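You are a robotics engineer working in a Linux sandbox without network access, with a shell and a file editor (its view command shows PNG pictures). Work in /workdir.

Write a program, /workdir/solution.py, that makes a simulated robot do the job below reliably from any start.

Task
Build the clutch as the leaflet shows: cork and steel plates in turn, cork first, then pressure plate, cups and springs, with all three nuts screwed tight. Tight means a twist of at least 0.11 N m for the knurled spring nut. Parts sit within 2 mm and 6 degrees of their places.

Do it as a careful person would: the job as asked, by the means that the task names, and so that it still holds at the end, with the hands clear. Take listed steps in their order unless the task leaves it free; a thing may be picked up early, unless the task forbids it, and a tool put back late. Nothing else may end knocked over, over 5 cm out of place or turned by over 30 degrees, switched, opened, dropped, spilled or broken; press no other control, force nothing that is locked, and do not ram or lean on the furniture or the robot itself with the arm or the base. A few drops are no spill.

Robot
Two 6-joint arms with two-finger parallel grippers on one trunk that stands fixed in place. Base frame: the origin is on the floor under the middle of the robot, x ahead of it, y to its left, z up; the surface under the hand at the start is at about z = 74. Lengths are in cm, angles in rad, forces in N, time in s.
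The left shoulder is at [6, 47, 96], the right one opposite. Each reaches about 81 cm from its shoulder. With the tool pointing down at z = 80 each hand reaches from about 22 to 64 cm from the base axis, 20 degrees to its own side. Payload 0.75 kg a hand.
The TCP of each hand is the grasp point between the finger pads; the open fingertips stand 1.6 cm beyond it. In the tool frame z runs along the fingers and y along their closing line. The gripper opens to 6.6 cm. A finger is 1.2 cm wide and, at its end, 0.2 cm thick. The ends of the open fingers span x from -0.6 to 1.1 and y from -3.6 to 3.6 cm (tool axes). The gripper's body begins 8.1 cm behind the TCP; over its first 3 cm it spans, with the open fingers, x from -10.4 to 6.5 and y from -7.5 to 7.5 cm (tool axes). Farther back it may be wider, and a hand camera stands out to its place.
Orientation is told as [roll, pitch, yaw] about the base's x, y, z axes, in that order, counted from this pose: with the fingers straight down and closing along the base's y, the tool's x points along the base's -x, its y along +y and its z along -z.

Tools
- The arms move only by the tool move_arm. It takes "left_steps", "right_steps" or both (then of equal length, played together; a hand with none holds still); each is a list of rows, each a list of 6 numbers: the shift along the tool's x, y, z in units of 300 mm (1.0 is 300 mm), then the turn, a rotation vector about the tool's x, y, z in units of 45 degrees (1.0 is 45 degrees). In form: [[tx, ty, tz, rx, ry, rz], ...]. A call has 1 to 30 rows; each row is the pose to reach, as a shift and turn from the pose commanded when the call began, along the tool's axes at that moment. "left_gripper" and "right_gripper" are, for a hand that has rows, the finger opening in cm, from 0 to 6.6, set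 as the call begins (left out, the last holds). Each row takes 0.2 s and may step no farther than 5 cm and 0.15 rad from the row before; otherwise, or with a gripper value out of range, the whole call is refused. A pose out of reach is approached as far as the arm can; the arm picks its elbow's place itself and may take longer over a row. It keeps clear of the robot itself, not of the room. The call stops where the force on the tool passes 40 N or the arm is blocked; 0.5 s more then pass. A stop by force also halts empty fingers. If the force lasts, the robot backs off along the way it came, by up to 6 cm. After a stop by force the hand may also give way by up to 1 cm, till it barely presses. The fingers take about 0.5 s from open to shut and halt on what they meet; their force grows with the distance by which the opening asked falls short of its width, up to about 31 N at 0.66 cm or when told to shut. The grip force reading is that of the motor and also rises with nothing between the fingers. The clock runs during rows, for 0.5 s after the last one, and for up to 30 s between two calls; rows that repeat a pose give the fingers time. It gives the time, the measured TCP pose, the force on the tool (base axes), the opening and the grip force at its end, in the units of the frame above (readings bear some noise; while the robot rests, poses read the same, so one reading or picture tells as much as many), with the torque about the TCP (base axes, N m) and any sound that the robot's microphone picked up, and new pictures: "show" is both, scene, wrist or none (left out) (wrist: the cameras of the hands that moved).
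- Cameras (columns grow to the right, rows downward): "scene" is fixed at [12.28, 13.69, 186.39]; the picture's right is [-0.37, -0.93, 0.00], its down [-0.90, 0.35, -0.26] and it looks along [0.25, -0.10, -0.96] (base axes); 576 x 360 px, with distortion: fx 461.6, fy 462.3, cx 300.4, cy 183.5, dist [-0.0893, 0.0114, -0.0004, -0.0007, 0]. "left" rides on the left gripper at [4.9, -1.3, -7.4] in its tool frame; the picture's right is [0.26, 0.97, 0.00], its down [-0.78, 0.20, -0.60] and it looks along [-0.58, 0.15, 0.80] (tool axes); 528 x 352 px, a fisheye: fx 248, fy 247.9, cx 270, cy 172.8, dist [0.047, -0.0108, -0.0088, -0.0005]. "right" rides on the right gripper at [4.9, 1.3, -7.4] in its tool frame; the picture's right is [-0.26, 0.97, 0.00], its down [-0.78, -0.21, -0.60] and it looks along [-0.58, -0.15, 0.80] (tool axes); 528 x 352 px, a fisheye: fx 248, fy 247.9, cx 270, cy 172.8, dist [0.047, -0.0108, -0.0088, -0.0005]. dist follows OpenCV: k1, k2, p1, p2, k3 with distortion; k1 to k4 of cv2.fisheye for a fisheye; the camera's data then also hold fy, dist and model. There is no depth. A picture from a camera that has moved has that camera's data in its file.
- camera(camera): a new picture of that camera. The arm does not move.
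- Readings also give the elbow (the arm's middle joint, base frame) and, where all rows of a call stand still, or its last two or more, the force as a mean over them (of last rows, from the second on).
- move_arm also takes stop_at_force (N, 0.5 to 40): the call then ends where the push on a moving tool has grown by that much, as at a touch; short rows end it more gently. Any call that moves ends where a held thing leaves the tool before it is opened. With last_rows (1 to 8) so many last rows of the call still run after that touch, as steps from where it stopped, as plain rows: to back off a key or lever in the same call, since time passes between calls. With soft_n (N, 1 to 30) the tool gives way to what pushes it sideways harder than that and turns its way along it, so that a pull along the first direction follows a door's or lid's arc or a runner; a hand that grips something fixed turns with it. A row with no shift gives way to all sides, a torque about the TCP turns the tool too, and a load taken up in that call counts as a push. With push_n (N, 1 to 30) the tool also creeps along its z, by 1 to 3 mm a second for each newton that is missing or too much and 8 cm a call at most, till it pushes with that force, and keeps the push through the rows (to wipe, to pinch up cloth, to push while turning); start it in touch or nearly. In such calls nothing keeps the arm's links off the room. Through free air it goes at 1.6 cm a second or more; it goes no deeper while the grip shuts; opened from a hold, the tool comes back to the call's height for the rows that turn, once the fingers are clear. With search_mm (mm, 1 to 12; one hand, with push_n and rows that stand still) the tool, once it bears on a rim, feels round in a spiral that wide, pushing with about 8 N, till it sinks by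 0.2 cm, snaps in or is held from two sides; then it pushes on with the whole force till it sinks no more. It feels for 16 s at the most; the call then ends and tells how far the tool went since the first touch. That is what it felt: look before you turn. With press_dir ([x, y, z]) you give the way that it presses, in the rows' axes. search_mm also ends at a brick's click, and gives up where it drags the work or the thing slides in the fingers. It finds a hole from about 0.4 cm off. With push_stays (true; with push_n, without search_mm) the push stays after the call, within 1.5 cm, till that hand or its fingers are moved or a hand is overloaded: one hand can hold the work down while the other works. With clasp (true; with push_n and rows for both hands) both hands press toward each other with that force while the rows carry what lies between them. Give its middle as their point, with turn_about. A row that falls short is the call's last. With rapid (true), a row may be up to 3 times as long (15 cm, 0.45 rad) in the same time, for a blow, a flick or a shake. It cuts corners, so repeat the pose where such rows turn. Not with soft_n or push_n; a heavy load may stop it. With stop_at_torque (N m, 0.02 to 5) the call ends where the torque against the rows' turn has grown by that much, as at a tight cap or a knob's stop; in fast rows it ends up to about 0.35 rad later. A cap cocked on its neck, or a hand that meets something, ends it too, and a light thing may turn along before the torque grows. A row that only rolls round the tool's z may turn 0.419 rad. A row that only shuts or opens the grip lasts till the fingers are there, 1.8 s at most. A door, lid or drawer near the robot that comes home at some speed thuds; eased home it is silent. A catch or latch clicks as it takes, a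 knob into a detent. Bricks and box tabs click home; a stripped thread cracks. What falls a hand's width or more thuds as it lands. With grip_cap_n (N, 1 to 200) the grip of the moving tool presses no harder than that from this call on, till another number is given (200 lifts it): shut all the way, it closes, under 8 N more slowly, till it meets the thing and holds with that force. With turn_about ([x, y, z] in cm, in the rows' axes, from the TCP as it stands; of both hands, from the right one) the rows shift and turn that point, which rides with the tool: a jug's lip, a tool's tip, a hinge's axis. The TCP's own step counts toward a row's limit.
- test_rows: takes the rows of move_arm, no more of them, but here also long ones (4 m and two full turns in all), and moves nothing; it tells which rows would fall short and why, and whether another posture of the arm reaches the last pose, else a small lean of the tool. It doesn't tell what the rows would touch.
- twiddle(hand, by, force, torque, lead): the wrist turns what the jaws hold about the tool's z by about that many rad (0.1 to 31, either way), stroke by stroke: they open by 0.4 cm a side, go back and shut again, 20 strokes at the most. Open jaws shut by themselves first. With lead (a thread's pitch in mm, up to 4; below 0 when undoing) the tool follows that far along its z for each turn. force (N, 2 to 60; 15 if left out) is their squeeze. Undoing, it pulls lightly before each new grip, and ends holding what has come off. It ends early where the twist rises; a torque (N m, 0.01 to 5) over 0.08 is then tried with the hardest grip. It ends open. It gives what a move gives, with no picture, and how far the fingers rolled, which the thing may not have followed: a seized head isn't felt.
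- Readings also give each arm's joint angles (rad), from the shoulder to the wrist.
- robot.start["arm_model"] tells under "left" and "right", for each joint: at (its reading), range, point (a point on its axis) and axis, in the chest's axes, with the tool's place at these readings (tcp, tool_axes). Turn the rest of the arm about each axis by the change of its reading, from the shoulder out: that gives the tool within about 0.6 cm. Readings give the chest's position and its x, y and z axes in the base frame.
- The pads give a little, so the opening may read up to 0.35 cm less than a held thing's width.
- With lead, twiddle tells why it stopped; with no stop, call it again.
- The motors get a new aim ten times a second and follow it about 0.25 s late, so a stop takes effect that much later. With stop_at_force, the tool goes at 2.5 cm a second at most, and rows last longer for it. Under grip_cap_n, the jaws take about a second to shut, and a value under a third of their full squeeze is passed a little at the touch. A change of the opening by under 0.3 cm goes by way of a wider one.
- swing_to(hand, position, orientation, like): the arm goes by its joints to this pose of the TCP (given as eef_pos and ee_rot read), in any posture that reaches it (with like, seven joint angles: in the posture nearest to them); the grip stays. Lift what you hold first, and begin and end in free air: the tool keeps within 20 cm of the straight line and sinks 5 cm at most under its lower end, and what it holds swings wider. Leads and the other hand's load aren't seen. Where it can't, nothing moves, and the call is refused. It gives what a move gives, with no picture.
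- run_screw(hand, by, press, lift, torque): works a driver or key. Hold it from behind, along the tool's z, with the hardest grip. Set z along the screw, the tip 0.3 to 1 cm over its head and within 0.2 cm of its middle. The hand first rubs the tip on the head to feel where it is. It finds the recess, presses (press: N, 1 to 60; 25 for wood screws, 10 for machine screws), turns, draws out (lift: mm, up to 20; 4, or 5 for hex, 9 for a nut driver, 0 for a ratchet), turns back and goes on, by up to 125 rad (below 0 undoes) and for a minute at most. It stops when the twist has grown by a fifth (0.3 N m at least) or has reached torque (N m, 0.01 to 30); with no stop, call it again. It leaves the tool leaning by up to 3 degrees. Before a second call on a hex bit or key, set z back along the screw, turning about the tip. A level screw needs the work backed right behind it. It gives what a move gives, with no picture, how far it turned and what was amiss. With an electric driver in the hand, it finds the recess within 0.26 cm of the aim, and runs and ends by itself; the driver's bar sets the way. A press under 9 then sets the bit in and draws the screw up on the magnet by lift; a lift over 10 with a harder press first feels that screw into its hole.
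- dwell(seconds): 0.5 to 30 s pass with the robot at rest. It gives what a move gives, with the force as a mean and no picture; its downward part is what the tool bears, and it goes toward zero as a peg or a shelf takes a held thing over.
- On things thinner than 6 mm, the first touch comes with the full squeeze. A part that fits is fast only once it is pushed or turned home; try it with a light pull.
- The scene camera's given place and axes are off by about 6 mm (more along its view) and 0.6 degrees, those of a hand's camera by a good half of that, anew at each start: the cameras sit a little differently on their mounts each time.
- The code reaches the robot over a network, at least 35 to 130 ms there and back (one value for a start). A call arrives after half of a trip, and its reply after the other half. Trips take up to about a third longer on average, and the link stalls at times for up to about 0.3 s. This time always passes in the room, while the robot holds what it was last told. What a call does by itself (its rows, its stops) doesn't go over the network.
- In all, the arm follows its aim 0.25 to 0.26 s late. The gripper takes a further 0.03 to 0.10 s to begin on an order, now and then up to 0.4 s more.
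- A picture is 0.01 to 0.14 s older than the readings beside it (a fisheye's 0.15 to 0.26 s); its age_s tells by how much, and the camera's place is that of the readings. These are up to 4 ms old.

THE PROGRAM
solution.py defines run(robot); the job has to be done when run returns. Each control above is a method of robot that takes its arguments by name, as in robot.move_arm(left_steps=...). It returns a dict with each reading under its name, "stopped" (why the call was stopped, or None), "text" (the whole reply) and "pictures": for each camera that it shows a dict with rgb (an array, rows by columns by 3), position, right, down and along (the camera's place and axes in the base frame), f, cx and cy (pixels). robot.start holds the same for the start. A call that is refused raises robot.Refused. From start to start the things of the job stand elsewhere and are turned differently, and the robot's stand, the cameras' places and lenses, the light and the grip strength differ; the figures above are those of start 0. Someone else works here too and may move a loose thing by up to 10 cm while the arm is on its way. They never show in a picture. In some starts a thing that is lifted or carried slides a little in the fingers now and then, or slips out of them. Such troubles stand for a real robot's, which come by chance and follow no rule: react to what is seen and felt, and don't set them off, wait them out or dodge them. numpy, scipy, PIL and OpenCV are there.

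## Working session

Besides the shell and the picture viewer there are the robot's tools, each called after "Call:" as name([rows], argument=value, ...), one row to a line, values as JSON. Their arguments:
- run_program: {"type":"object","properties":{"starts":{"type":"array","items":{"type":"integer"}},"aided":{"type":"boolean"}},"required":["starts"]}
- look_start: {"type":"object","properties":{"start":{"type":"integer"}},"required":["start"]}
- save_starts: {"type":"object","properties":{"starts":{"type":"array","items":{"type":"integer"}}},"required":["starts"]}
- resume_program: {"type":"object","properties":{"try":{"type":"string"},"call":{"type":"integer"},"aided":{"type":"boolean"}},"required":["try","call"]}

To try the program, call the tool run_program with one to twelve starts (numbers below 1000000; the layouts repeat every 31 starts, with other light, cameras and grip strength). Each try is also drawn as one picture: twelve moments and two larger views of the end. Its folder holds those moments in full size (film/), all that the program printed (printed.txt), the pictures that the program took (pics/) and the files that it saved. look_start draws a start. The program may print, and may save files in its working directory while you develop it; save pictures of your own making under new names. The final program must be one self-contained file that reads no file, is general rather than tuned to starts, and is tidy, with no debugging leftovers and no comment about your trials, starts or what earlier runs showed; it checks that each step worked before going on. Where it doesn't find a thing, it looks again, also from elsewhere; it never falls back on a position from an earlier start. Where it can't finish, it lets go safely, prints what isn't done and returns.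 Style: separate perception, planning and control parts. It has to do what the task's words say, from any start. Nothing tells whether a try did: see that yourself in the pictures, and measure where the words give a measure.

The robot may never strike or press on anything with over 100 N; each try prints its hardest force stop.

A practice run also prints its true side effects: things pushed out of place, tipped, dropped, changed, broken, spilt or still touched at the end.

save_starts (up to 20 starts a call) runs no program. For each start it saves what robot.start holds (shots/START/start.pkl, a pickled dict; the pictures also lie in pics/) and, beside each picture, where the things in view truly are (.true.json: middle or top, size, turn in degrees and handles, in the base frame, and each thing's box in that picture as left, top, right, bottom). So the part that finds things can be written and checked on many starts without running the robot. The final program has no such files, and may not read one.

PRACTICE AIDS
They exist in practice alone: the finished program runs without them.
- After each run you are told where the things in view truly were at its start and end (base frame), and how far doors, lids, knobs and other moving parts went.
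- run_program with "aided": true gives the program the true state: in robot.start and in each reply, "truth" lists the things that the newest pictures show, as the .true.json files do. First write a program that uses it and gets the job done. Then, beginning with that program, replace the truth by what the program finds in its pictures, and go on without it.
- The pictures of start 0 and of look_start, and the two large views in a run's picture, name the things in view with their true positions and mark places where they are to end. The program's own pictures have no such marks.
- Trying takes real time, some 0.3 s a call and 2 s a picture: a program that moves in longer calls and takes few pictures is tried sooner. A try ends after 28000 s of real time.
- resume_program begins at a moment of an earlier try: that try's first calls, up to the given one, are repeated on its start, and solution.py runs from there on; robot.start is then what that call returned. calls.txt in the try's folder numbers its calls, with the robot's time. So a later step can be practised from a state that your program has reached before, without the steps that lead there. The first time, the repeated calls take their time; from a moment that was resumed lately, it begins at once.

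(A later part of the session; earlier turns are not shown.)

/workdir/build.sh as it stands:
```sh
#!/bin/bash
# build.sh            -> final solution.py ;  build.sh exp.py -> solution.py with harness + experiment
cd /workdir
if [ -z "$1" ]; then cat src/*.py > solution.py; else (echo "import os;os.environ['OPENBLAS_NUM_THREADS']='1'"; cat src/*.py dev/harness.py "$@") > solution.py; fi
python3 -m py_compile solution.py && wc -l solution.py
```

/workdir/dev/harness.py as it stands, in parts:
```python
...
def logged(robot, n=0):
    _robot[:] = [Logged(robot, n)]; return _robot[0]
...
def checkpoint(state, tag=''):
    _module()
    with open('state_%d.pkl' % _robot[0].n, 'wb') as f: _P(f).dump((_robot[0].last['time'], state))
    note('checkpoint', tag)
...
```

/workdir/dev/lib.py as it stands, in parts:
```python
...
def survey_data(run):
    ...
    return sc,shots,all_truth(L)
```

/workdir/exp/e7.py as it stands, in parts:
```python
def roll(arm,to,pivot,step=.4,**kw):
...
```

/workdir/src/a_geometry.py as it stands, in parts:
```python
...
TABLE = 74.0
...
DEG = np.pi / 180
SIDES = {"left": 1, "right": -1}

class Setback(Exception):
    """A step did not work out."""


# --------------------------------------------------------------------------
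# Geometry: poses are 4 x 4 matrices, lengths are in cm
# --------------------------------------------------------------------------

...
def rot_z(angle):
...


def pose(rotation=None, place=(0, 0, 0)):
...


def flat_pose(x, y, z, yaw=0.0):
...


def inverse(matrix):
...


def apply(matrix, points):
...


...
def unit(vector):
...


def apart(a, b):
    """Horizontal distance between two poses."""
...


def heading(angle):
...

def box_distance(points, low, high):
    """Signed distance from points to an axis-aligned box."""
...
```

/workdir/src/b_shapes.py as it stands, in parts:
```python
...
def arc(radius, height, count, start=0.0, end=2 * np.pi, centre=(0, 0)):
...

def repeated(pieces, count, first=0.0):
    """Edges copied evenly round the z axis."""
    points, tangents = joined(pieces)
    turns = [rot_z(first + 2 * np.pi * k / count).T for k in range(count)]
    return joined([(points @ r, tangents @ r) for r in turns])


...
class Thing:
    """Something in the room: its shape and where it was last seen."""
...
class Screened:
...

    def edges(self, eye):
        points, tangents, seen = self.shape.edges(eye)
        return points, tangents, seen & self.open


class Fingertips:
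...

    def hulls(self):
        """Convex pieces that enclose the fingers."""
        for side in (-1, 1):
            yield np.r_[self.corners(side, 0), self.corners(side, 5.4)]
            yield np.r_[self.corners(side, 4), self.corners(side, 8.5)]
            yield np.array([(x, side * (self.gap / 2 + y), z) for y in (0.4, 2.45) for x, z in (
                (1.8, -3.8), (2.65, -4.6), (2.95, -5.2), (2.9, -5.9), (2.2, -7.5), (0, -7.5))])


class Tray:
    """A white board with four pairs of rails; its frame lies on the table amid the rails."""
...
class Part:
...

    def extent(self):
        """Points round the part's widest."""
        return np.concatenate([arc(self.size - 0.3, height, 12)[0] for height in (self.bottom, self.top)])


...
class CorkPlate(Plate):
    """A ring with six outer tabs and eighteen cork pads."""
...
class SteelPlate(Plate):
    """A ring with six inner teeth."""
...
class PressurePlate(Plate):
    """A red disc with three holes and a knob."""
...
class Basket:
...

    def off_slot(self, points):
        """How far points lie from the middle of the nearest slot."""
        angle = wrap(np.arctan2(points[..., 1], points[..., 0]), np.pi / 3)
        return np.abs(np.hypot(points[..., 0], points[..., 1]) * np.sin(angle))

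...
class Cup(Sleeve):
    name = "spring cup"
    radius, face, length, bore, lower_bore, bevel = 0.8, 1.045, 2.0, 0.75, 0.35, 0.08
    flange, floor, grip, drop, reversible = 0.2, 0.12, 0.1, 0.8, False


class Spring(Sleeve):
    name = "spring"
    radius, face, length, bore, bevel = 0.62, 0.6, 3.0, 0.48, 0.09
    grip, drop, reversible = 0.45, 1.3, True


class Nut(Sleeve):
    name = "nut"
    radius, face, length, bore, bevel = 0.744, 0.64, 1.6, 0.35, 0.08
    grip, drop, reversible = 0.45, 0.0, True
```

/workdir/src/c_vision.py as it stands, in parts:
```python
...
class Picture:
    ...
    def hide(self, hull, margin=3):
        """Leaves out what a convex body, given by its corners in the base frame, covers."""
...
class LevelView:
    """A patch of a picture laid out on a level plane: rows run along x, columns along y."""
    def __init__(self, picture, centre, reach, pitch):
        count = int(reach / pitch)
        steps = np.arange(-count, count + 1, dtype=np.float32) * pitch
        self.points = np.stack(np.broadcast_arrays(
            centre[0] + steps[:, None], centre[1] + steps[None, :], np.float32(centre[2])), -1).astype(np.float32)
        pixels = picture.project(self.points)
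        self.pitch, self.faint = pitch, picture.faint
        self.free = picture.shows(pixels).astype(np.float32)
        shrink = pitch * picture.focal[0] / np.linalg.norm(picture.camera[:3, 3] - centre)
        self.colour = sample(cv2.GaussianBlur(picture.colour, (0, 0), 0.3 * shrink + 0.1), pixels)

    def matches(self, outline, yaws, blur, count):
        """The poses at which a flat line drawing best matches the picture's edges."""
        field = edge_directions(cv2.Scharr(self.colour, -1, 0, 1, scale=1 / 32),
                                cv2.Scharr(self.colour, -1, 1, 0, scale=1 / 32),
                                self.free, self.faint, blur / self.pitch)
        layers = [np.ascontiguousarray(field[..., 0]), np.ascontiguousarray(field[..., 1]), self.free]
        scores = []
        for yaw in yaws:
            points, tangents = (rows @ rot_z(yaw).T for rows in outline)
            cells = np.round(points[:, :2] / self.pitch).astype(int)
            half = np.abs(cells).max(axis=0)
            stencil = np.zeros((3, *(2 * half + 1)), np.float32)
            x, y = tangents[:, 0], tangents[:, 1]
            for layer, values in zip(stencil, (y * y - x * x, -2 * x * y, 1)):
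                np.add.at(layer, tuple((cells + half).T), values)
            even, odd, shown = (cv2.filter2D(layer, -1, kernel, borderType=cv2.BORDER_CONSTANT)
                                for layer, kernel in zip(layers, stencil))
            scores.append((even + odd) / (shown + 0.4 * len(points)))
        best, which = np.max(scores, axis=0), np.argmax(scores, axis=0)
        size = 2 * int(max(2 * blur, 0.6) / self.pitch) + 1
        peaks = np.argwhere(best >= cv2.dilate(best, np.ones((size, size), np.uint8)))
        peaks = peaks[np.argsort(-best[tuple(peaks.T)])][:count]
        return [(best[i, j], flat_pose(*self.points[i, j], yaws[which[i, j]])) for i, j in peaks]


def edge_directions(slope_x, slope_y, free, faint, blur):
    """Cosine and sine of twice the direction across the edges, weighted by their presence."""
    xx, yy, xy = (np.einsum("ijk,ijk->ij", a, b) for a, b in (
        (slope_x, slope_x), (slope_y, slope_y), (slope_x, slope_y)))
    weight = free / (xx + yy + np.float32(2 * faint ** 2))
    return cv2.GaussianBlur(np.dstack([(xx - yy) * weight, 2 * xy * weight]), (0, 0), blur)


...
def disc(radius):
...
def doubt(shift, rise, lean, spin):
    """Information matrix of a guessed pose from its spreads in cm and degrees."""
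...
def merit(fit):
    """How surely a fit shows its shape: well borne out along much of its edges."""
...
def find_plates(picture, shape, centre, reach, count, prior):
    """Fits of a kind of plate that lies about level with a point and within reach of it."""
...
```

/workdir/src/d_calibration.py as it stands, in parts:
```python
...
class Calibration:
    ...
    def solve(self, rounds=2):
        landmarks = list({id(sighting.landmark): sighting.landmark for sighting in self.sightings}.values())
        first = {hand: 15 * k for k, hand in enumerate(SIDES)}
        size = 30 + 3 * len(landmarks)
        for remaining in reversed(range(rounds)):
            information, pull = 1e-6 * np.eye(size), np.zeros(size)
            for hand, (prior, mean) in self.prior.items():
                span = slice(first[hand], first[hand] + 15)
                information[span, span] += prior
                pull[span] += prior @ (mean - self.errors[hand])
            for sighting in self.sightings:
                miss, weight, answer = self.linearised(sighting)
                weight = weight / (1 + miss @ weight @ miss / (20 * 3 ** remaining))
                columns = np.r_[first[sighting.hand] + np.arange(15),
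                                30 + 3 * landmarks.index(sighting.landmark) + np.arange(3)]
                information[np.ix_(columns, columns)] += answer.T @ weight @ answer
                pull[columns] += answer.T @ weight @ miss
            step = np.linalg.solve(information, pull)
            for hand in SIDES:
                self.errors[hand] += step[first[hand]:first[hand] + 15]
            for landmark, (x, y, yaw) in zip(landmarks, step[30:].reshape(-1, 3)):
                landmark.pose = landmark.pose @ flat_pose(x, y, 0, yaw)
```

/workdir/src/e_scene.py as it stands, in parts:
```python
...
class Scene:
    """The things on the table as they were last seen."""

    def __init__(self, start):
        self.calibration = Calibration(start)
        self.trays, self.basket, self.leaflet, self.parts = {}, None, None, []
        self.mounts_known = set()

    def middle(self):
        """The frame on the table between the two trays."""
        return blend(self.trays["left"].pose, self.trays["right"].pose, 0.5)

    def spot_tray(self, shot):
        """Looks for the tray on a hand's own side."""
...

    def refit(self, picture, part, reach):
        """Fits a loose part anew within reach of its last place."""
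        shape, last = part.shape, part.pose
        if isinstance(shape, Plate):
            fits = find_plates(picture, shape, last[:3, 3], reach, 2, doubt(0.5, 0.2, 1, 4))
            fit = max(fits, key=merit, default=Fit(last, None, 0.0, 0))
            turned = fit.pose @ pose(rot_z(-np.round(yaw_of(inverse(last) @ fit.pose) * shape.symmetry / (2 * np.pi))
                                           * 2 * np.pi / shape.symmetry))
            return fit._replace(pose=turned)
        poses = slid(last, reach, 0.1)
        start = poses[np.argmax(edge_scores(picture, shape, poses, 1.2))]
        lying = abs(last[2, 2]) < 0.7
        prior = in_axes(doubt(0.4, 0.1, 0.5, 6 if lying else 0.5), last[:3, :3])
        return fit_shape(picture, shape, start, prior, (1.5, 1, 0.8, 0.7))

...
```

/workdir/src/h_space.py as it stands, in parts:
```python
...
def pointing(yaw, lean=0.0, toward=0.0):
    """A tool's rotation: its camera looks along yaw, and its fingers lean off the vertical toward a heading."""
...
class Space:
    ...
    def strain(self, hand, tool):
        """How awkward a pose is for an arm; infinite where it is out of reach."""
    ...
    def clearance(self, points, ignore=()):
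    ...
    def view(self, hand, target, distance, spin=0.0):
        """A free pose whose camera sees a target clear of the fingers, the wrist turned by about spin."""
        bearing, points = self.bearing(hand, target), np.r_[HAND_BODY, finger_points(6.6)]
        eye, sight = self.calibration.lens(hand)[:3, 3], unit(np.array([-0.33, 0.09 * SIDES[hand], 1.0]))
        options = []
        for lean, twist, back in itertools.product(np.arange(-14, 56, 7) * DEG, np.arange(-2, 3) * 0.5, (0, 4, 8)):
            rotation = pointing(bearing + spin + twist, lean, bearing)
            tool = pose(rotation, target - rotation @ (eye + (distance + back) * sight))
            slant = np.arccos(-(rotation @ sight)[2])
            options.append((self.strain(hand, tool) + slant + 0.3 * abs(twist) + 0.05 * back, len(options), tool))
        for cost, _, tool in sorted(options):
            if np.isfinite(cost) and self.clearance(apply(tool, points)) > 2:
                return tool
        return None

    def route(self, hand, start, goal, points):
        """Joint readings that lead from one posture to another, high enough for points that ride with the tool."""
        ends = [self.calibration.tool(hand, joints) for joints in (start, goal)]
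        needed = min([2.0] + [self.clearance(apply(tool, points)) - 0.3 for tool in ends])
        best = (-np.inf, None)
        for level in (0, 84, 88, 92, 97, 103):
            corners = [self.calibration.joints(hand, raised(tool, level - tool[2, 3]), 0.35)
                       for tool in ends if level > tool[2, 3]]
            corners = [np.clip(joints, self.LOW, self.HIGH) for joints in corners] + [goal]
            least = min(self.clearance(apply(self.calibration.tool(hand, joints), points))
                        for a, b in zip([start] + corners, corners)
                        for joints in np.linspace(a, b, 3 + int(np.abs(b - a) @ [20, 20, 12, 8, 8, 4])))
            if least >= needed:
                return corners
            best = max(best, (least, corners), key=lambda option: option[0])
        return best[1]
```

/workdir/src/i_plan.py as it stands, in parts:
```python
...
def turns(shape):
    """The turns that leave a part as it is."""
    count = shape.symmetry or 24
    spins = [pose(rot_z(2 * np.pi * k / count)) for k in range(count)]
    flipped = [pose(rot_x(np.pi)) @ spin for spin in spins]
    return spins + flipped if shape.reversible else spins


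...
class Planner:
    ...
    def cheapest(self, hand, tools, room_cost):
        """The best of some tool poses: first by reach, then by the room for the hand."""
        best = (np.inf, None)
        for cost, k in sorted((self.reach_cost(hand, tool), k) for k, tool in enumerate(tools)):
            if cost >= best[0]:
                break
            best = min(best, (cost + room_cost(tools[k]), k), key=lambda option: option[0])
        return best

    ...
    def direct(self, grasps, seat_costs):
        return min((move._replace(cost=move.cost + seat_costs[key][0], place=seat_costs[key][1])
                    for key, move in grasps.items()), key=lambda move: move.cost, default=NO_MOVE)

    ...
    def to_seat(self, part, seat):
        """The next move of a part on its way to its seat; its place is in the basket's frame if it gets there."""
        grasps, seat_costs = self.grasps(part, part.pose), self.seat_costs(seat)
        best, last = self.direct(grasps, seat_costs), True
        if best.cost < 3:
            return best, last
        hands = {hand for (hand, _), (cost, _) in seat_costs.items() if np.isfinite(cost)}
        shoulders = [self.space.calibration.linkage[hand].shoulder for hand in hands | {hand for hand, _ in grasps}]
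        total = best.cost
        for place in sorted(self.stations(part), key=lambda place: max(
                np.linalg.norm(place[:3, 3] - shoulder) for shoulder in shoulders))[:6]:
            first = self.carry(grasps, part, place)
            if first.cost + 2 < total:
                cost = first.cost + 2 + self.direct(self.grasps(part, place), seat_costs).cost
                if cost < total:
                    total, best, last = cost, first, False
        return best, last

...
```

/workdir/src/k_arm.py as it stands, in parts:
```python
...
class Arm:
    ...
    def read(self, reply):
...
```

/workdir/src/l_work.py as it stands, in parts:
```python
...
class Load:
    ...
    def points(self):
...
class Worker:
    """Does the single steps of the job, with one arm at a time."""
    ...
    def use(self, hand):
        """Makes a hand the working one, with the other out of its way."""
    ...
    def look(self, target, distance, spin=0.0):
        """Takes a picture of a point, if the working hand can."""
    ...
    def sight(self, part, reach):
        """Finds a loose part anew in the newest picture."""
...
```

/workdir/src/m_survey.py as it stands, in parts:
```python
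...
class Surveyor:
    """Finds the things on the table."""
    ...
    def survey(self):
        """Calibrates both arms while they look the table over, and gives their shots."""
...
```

View /workdir/v/a.png

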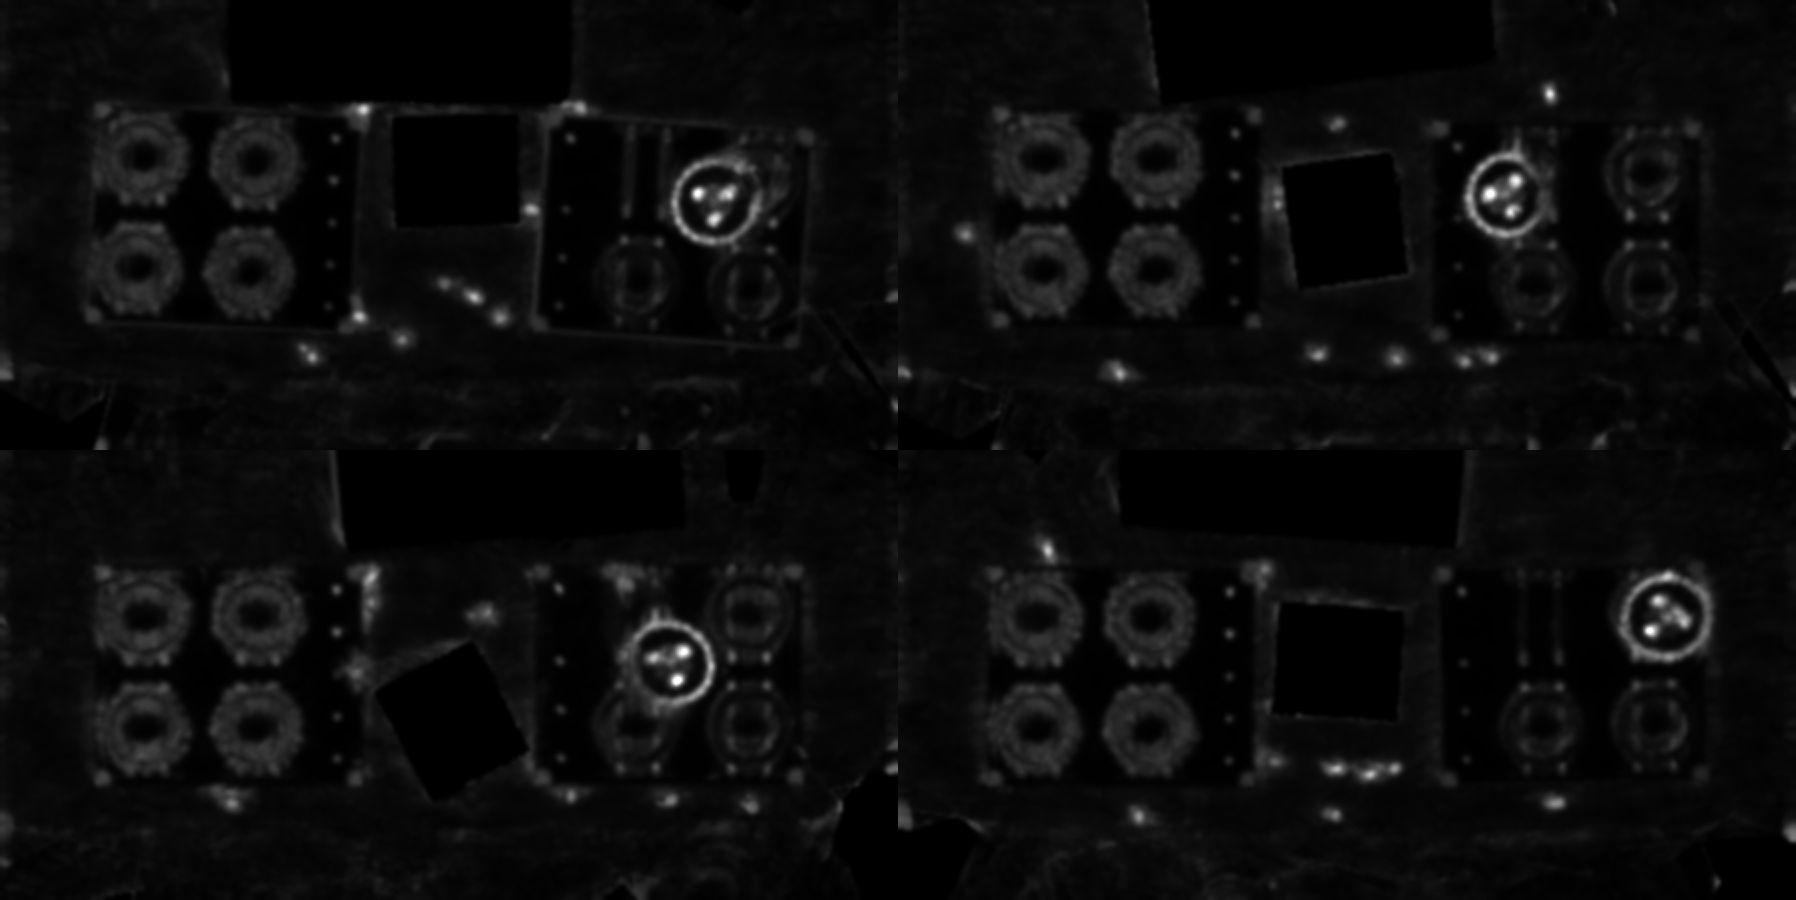

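```bash
cd /workdir; python3 - <<'E'
p='src/b_shapes.py';s=open(p).read()
s=s.replace('''    flange, floor, grip, drop, reversible = 0.2, 0.12, 0.1, 0.8, False
''','''    flange, floor, grip, drop, reversible = 0.2, 0.12, 0.1, 0.8, False
    tint = (-0.03, 0.0)
''').replace('''    grip, drop, reversible = 0.45, 1.3, True
''','''    grip, drop, reversible = 0.45, 1.3, True
    tint = (-0.5, 0.3)
''').replace('''    grip, drop, reversible = 0.45, 0.0, True
''','''    grip, drop, reversible = 0.45, 0.0, True
    tint = (0.32, 0.65)
''')
s=s.replace('''    def edges(self, eye):
        corners = self.corners()
''','''    def hulls(self):
        return [np.r_[self.corners(), self.corners() * (1, 1, 0)]]

    def edges(self, eye):
        corners = self.corners()
''')
s=s.replace('''    def extent(self):
''','''    def hulls(self):
        return [self.extent()]

    def extent(self):
''')
s=s.replace('''    def off_slot(self, points):
''','''    def hulls(self):
        base = itertools.product((-self.base_x, self.base_x), (-self.base_y, self.base_y), (0, self.base_top))
        return [np.array(list(base)), np.concatenate([arc(radius, height, 12)[0] for radius, height in (
            (self.gear + 0.2, 2), (self.wall_outer + 0.2, self.wall_top), (self.stud_circle + 0.5, self.stud_top))])]

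    def off_slot(self, points):
''')
open(p,'w').write(s)

p='src/c_vision.py';s=open(p).read()
s=s.replace('''        shrink = pitch''','''        sight = picture.camera[:3, 3] - self.points
        distance = np.linalg.norm(sight, axis=2)
        self.clear = (self.free > 0) & (distance < 48) & (sight[..., 2] > 0.55 * distance)
        shrink = pitch''')
s=s.replace('''def edge_directions(slope_x''','''    def blobs(self, tints):
        """For each tint, how much each place is a small spot of it that stands out on all sides."""
        tones = tones_of(cv2.GaussianBlur(self.colour, (0, 0), 0.25 / self.pitch))
        contrast = np.inf
        for angle in np.arange(8) * np.pi / 8:
            shift = np.round(1.7 * heading(angle)[:2] / self.pitch).astype(int)
            sides = [np.linalg.norm(tones - np.roll(tones, side * shift, (0, 1)), axis=2) for side in (-1, 1)]
            contrast = np.minimum(contrast, 0.7 * np.minimum(*sides) + 0.3 * np.maximum(*sides))
        return np.array([np.where(self.clear, contrast * likeness(tones, tint), np.nan) for tint in tints], np.float32)


def tones_of(colour):
    """Lightness, redness and yellowness; the last two do not change with the light's strength."""
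    red, green, blue = np.moveaxis(np.log(colour + 15), -1, 0)
    return np.stack([0.5 * green, 1.5 * (red - green), green - blue], -1)


def likeness(tones, tint):
    return np.exp(-np.sum((tones[..., 1:] - np.float32(tint)) ** 2, axis=-1) / (2 * 0.22 ** 2))


def peaks_of(scores, radius, count):
    """The cells of the highest local maxima."""
    peaks = np.argwhere(scores >= cv2.dilate(scores, disc(radius).astype(np.uint8)))
    return [tuple(cell) for cell in peaks[np.argsort(-scores[tuple(peaks.T)])][:count]]


def median_of(maps):
    """The median of some maps where they are not NaN, played down where few are."""
    ranked, count = np.sort(maps, axis=0), np.isfinite(maps).sum(axis=0)
    middle = np.take_along_axis(ranked, np.array([np.maximum(count - 1, 0) // 2, count // 2]), 0).mean(axis=0)
    return np.nan_to_num(middle * count / (count + 0.5)).astype(np.float32)


def edge_directions(slope_x''').replace('''which[i, j]])) for i, j in peaks]


    def blobs''','''which[i, j]])) for i, j in peaks]

    def blobs''')
s=s.replace('''        size = 2 * int(max(2 * blur, 0.6) / self.pitch) + 1
        peaks = np.argwhere(best >= cv2.dilate(best, np.ones((size, size), np.uint8)))
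        peaks = peaks[np.argsort(-best[tuple(peaks.T)])][:count]
        return [(best[i, j], flat_pose(*self.points[i, j], yaws[which[i, j]])) for i, j in peaks]
''','''        return [(best[cell], flat_pose(*self.points[cell], yaws[which[cell]]))
                for cell in peaks_of(best, max(2.4 * blur, 0.7) / self.pitch, count)]
''')
open(p,'w').write(s)

p='src/h_space.py';s=open(p).read()
a=s.index("        options = []\n        for lean, twist");b=s.index("    def route")
s=s[:a]+'''        options = []
        for lean, twist, back in itertools.product(np.arange(-14, 56, 7) * DEG, np.arange(-4, 5) * 0.65, (0, 4, 8)):
            rotation = pointing(bearing + spin + twist, lean, bearing)
            tool = pose(rotation, target - rotation @ (eye + (distance + back) * sight))
            slant = np.arccos(-(rotation @ sight)[2])
            options.append((self.strain(hand, tool) + slant + 0.3 * min(abs(twist), 1) + 0.05 * back, tool))
        best = (np.inf, None)
        for cost, tool in sorted(options, key=first):
            if cost < best[0] and self.clearance(apply(tool, points)) > 2:
                line_of_sight = target + np.arange(3, 11)[:, None] * unit(apply(tool, eye) - target)
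                best = min(best, (cost + 0.4 * max(1.5 - self.clearance(line_of_sight), 0), tool), key=first)
        return best[1]

'''+s[b:]
s=s.replace("key=lambda option: option[0]","key=first")
open(p,'w').write(s)
p='src/i_plan.py';s=open(p).read()
s=s.replace("key=lambda option: option[0]","key=first").replace("key=lambda move: move.cost","key=first").replace("first = self.carry","move = self.carry").replace("if first.cost + 2 < total","if move.cost + 2 < total").replace("cost = first.cost + 2","cost = move.cost + 2").replace("cost, first, False","cost, move, False")
open(p,'w').write(s)
p='src/a_geometry.py';s=open(p).read()
s=s.replace('''class Setback(Exception):
    """A step did not work out."""
''','''class Setback(Exception):
    """A step did not work out."""


def first(option):
    return option[0]
''')
open(p,'w').write(s)
p='src/d_calibration.py';s=open(p).read()
s=s.replace("first = {hand","start = {hand").replace("first[hand]","start[hand]").replace("first[sighting.hand]","start[sighting.hand]")
open(p,'w').write(s)
p='src/b_shapes.py';s=open(p).read()
s=s.replace("def repeated(pieces, count, first=0.0):","def repeated(pieces, count):").replace("rot_z(first + 2 * np.pi * k / count)","rot_z(2 * np.pi * k / count)")
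open(p,'w').write(s)

p='src/e_scene.py';s=open(p).read()
s=s.replace('''    def refit(self, picture, part, reach):''','''    def uncovered(self, shot):
        """A shot as a picture less what the basket, the leaflet and the known parts cover."""
        picture = self.calibration.picture(shot)
        for thing in [self.basket, self.leaflet, *self.parts]:
            for hull in thing.shape.hulls():
                picture.hide(apply(thing.pose, hull), 1)
        return picture

    def is_new(self, shape, place):
        """Whether a part at a place would be another than the known ones."""
        least = 2.5 if isinstance(shape, Plate) else 1.1
        return all(apart(place, part.pose) > least for part in self.parts if part.shape.name == shape.name)

    def suspect_plates(self, shots, shape, centre, reach):
        """Places at which the shots seem to show a kind of plate, the likeliest first."""
        found = []
        for shot in shots:
            picture = self.calibration.picture(shot)
            for level in (TABLE + 0.6, TABLE + Tray.rail_top + 0.3):
                found += [(merit(fit), fit.pose) for fit in find_plates(
                    picture, shape, np.array([*centre[:2], level]), reach, 4, doubt(0.5, 0.6, 4, 4))]
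        places = []
        for score, place in sorted(found, key=first, reverse=True):
            if score > 0.25 and self.is_new(shape, place) and all(apart(place, other[1]) > 2.5 for other in places):
                places.append((score, place))
        return places

    def suspect_sleeves(self, shots, shapes, centre, reach):
        """For each of some kinds of small part, the places at which the shots seem to show one."""
        maps = []
        for shot in shots:
            view = LevelView(self.uncovered(shot), np.array([*centre[:2], TABLE + Tray.top]), reach, 0.25)
            maps.append(view.blobs([shape.tint for shape in shapes]))
        suspects = []
        for kind in np.swapaxes(maps, 0, 1):
            scores = cv2.GaussianBlur(median_of(kind), (0, 0), 1)
            suspects.append([(scores[cell], flat_pose(*view.points[cell]))
                             for cell in peaks_of(scores, 5, 8) if scores[cell] > 0.06])
        return suspects

    def refit(self, picture, part, reach):''')
open(p,'w').write(s)
E
grep -n "repeated(" src/*.py | grep -v "def " | cut -c1-150; cd dev; cat > w5.py <<'E'
from lib import *
import time
for run in sys.argv[1:]:
    sc,shots,T=survey_data(run);M=sc.middle();t0=time.time();print(run)
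    b=[t for t in T if 'basket' in t['name']][0];G=sc.basket.pose@inverse(flat_pose(*b['centre'][:2],TABLE,b['yaw']*DEG))
    def show(shape,S):
        o=[]
        for s,P in S:
            c=[np.hypot(*(apply(G,t['centre'])-P[:3,3])[:2]) for t in T if t['name'].endswith(shape.name)]
            o.append('%.2f%s%s'%(s,'*%.1f'%min(c) if min(c)<1.5 else '',apply(inverse(M),P[:3,3]).round(1) if min(c)>1.5 else ''))
        print('  ',shape.name,*o,' t %.1f'%(time.time()-t0))
    for shape,h in ((PressurePlate(),'right'),(SteelPlate(),'right'),(CorkPlate(),'left')):
        S=sc.suspect_plates([s for s in shots if s.hand==h][:4],shape,sc.trays[h].pose[:3,3],14);show(shape,S)
        sc.parts+=[Thing(shape,P) for s,P in S[:{3:1}.get(shape.symmetry,4)] if s>.4]
    K=[Cup(),Spring(),Nut()]
    for shape,S in zip(K,sc.suspect_sleeves(shots,K,M[:3,3],54)): show(shape,S)
E
python3 w5.py 019_start0 019_start5 019_start7 019_start17
```

```text
src/b_shapes.py:236:        return everything(joined([repeated(pad, 18), repeated(tab, 6)]))
src/b_shapes.py:251:        return everything(repeated(sector, 6))
src/b_shapes.py:273:        holes = repeated([arc(self.hole, 0, 24, centre=(self.hole_circle, 0))], 3)
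src/b_shapes.py:354:        return repeated(sector, 6)
019_start0
   pressure plate 0.72*0.3 0.41[ -6.1 -38.6   1.5] 0.36[ -5.6 -23.5   1.4] 0.32[  7.9 -38.    2.4]  t 1.3
   steel plate 0.58*0.1 0.57*0.1 0.56*0.1 0.38[  4.9 -32.1   0.6]  t 2.7
   cork plate 0.66*0.1 0.65*0.1 0.64*0.1 0.62*0.2  t 4.2
   spring cup 0.29*0.0 0.25*0.2 0.22*0.3 0.22[-16.3 -55.1   1.4] 0.14[-31.  -21.9   1.4] 0.14[-30.3  41.8   1.4] 0.13[11.7 43.8  1.4] 0.12[12.8 12.   1.4]  t 8.2
   spring 0.33*0.1 0.28*0.0 0.27*0.1  t 8.2
   nut 0.29*0.1 0.25*0.1 0.12[-7.3  0.1  1.4]  t 8.2
019_start5
   pressure plate 0.73*0.3 0.43[ -8.1 -37.5   1.7] 0.42[  6.1 -37.3   2.6] 0.40[ -8.2 -23.1   1.5]  t 1.4
   steel plate 0.64*0.1 0.62*0.1 0.55*0.2 0.37[  3.2 -20.4   2.9]  t 2.9
   cork plate 0.66*0.1 0.64*0.2 0.64*0.3 0.63*0.1  t 4.2
   spring cup 0.26*0.2 0.26*0.3 0.24*0.2 0.14[-26.9 -31.8   1.4] 0.14[-32.7 -21.1   1.4] 0.13[13.6 43.   1.4] 0.12[-28.1 -53.3   1.4] 0.11[-11.9  43.2   1.4]  t 8.0
   spring 0.38*0.2 0.25*0.2 0.19*0.2  t 8.0
   nut 0.22*0.2 0.21[-16.7 -18.3   1.4] 0.17*0.1 0.07[-18.4  53.9   1.4]  t 8.0
019_start7
   pressure plate 0.74*0.1 0.45[ -6.7 -38.1   1.4] 0.44[  8.  -37.5   0.5] 0.34[ -6.9 -22.8   1.4]  t 1.4
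   steel plate 0.68*0.3 0.58*0.1 0.57*0.2 0.39[  0.6 -28.1   3.2]  t 2.8
   cork plate 0.66*0.3 0.63*0.5 0.63*0.4 0.60*0.3  t 4.2
   spring cup 0.23*0.6 0.22*0.4 0.20*0.4 0.13[12.8 43.   1.4] 0.12[-12.7  43.    1.4] 0.12[-29.9  54.1   1.4] 0.12[-42.6 -34.9   1.4] 0.11[-42.3 -30.2   1.4]  t 8.1
   spring 0.27*0.0 0.06*0.6  t 8.1
   nut 0.21[-15.8 -27.7   1.4] 0.21*0.3 0.07[-16.3 -37.    1.4] 0.06[-11.6 -54.    1.4]  t 8.1
019_start17
   pressure plate 0.66*0.3 0.44[ -7.2 -24.7   1.4] 0.40[ -7.1 -38.3   1.3]  t 1.3
   steel plate 0.69*0.1 0.67*0.2 0.38*1.0 0.36[ -6.1 -22.    0.2]  t 2.7
   cork plate 0.70*0.4 0.67*0.5 0.67*0.4 0.66*0.4  t 4.1
   spring cup 0.25[-20.  -53.8   1.4] 0.24*0.4 0.20*0.4 0.19*0.2 0.16[-36.8  25.4   1.4] 0.16[-36.6  11.6   1.4] 0.16[-43.7   1.2   1.4] 0.15[-36.9  31.4   1.4]  t 8.3
   spring 0.36*0.4 0.30*0.2 0.29*0.1  t 8.3
   nut 0.20*0.3 0.20[-11.8  -5.9   1.4] 0.18[-17.5   1.7   1.4]  t 8.3
```

```bash
cd /workdir; python3 - <<'E'
p='src/b_shapes.py';s=open(p).read()
s=s.replace("tint = (-0.03, 0.0)","tint = (-0.15, -0.12), (0.06, 0.1)").replace("tint = (-0.5, 0.3)","tint = (-2.0, 0.05), (-0.25, 0.7)").replace("tint = (0.32, 0.65)","tint = (0.1, 0.52), (0.55, 2.0)")
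open(p,'w').write(s)
p='src/c_vision.py';s=open(p).read()
s=s.replace('''def likeness(tones, tint):
    return np.exp(-np.sum((tones[..., 1:] - np.float32(tint)) ** 2, axis=-1) / (2 * 0.22 ** 2))
''','''def likeness(tones, tint):
    """How well tones lie within a range of redness and yellowness."""
    excess = tones[..., 1:] - np.clip(tones[..., 1:], *np.float32(tint))
    return np.exp(-np.sum(excess ** 2, axis=-1) / (2 * 0.14 ** 2))
''')
open(p,'w').write(s)
p='src/e_scene.py';s=open(p).read()
s=s.replace('''        suspects = []
        for kind in np.swapaxes(maps, 0, 1):
            scores = cv2.GaussianBlur(median_of(kind), (0, 0), 1)
''','''        beyond = box_distance(apply(inverse(self.middle()), view.points)[..., :2], *self.WORKPLACE)
        suspects = []
        for kind in np.swapaxes(maps, 0, 1):
            scores = cv2.GaussianBlur(median_of(kind), (0, 0), 1) * np.interp(beyond, (0, 4, 12), (1, 0.5, 0))
''').replace('''    """The things on the table as they were last seen."""

''','''    """The things on the table as they were last seen."""

    WORKPLACE = (-20, -49), (22, 49)

''')
open(p,'w').write(s)
E
cd dev; python3 w5.py 019_start0 019_start5 019_start7 019_start17 | grep -v plate; cd ..; cat > exp/e8.py <<'E'
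def run(robot):
    w=Worker(logged(robot));shots=Surveyor(w).survey();sc=w.scene
    for shape,h in ((PressurePlate(),'right'),(SteelPlate(),'right'),(CorkPlate(),'left')):
        S=sc.suspect_plates([s for s in shots if s.hand==h][:4],shape,sc.trays[h].pose[:3,3],14)
        sc.parts+=[Thing(shape,P) for s,P in S[:{3:1}.get(shape.symmetry,4)] if s>.5]
    K=[Cup(),Spring(),Nut()];todo=[];looks=[]
    for shape,S in zip(K,sc.suspect_sleeves(shots,K,sc.middle()[:3,3],54)): todo+=[(shape,s,P) for s,P in S[:5]]
    for shape,s,P in sorted(todo,key=lambda t:t[2][1,3]):
        for h in sorted(SIDES,key=lambda h:np.linalg.norm(P[:3,3]-sc.calibration.linkage[h].shoulder)):
            w.use(h)
            if w.look(P[:3,3],15) is not None: looks.append((shape,s,P,w.arm.shot(),w.robot.truth));break
    checkpoint((w.scene,shots,looks),'survey')
E
./build.sh exp/e8.py; rm -rf runs/019*
```

```text
019_start0
   spring cup 0.29*0.0 0.25*0.2 0.23*0.3 0.14[13.3 12.3  1.4] 0.13[11.7 43.8  1.4] 0.12[ 14.3 -12.7   1.4] 0.11[ 9.9 14.9  1.4] 0.11[-13.8  43.8   1.4]  t 10.0
   spring 0.40*0.1 0.35*0.0 0.35*0.1  t 10.0
   nut 0.32*0.1 0.29*0.1 0.16[-7.3  0.1  1.4]  t 10.0
019_start5
   spring cup 0.27*0.2 0.26*0.3 0.25*0.2 0.14[13.6 43.   1.4] 0.12[ 6.2 14.   1.4] 0.12[11.5 14.   1.4] 0.11[-12.2  43.2   1.4] 0.11[-6.1 29.2  1.4]  t 12.3
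   spring 0.44*0.2 0.32*0.1 0.27*0.2 0.11[-1.4 47.7  1.4] 0.09[2.5 8.8 1.4] 0.07[-16.7  -6.3   1.4]  t 12.3
   nut 0.25[-16.4 -18.3   1.4] 0.25*0.2 0.20*0.1  t 12.3
019_start7
   spring cup 0.25*0.6 0.24*0.4 0.22*0.4 0.15[12.8 43.   1.4] 0.13[-12.7  43.3   1.4] 0.13[ 5.3 14.   1.4] 0.13[10.5 14.   1.4] 0.12[-13.  -11.7   1.4]  t 10.8
   spring 0.33*0.2 0.14*1.0 0.14*0.6 0.09[9.  9.7 1.4]  t 10.8
   nut 0.23[-15.8 -27.7   1.4] 0.23*0.3 0.09[-16.3 -37.    1.4]  t 10.8
019_start17
   spring cup 0.29*0.4 0.22*0.4 0.19*0.2 0.15[  2.1 -36.    1.4] 0.15[10.4 14.4  1.4] 0.14[ 5.1 14.7  1.4] 0.14[ 2.  26.7  1.4] 0.13[-20.  -53.3   1.4]  t 10.9
   spring 0.39*0.4 0.37*0.2 0.36*0.1 0.12[-17.5  26.2   1.4] 0.08[13.4 10.1  1.4]  t 10.9
   nut 0.27[-11.8  -5.9   1.4] 0.26*0.3 0.23[-17.5   1.7   1.4]  t 10.9
1989 solution.py
```

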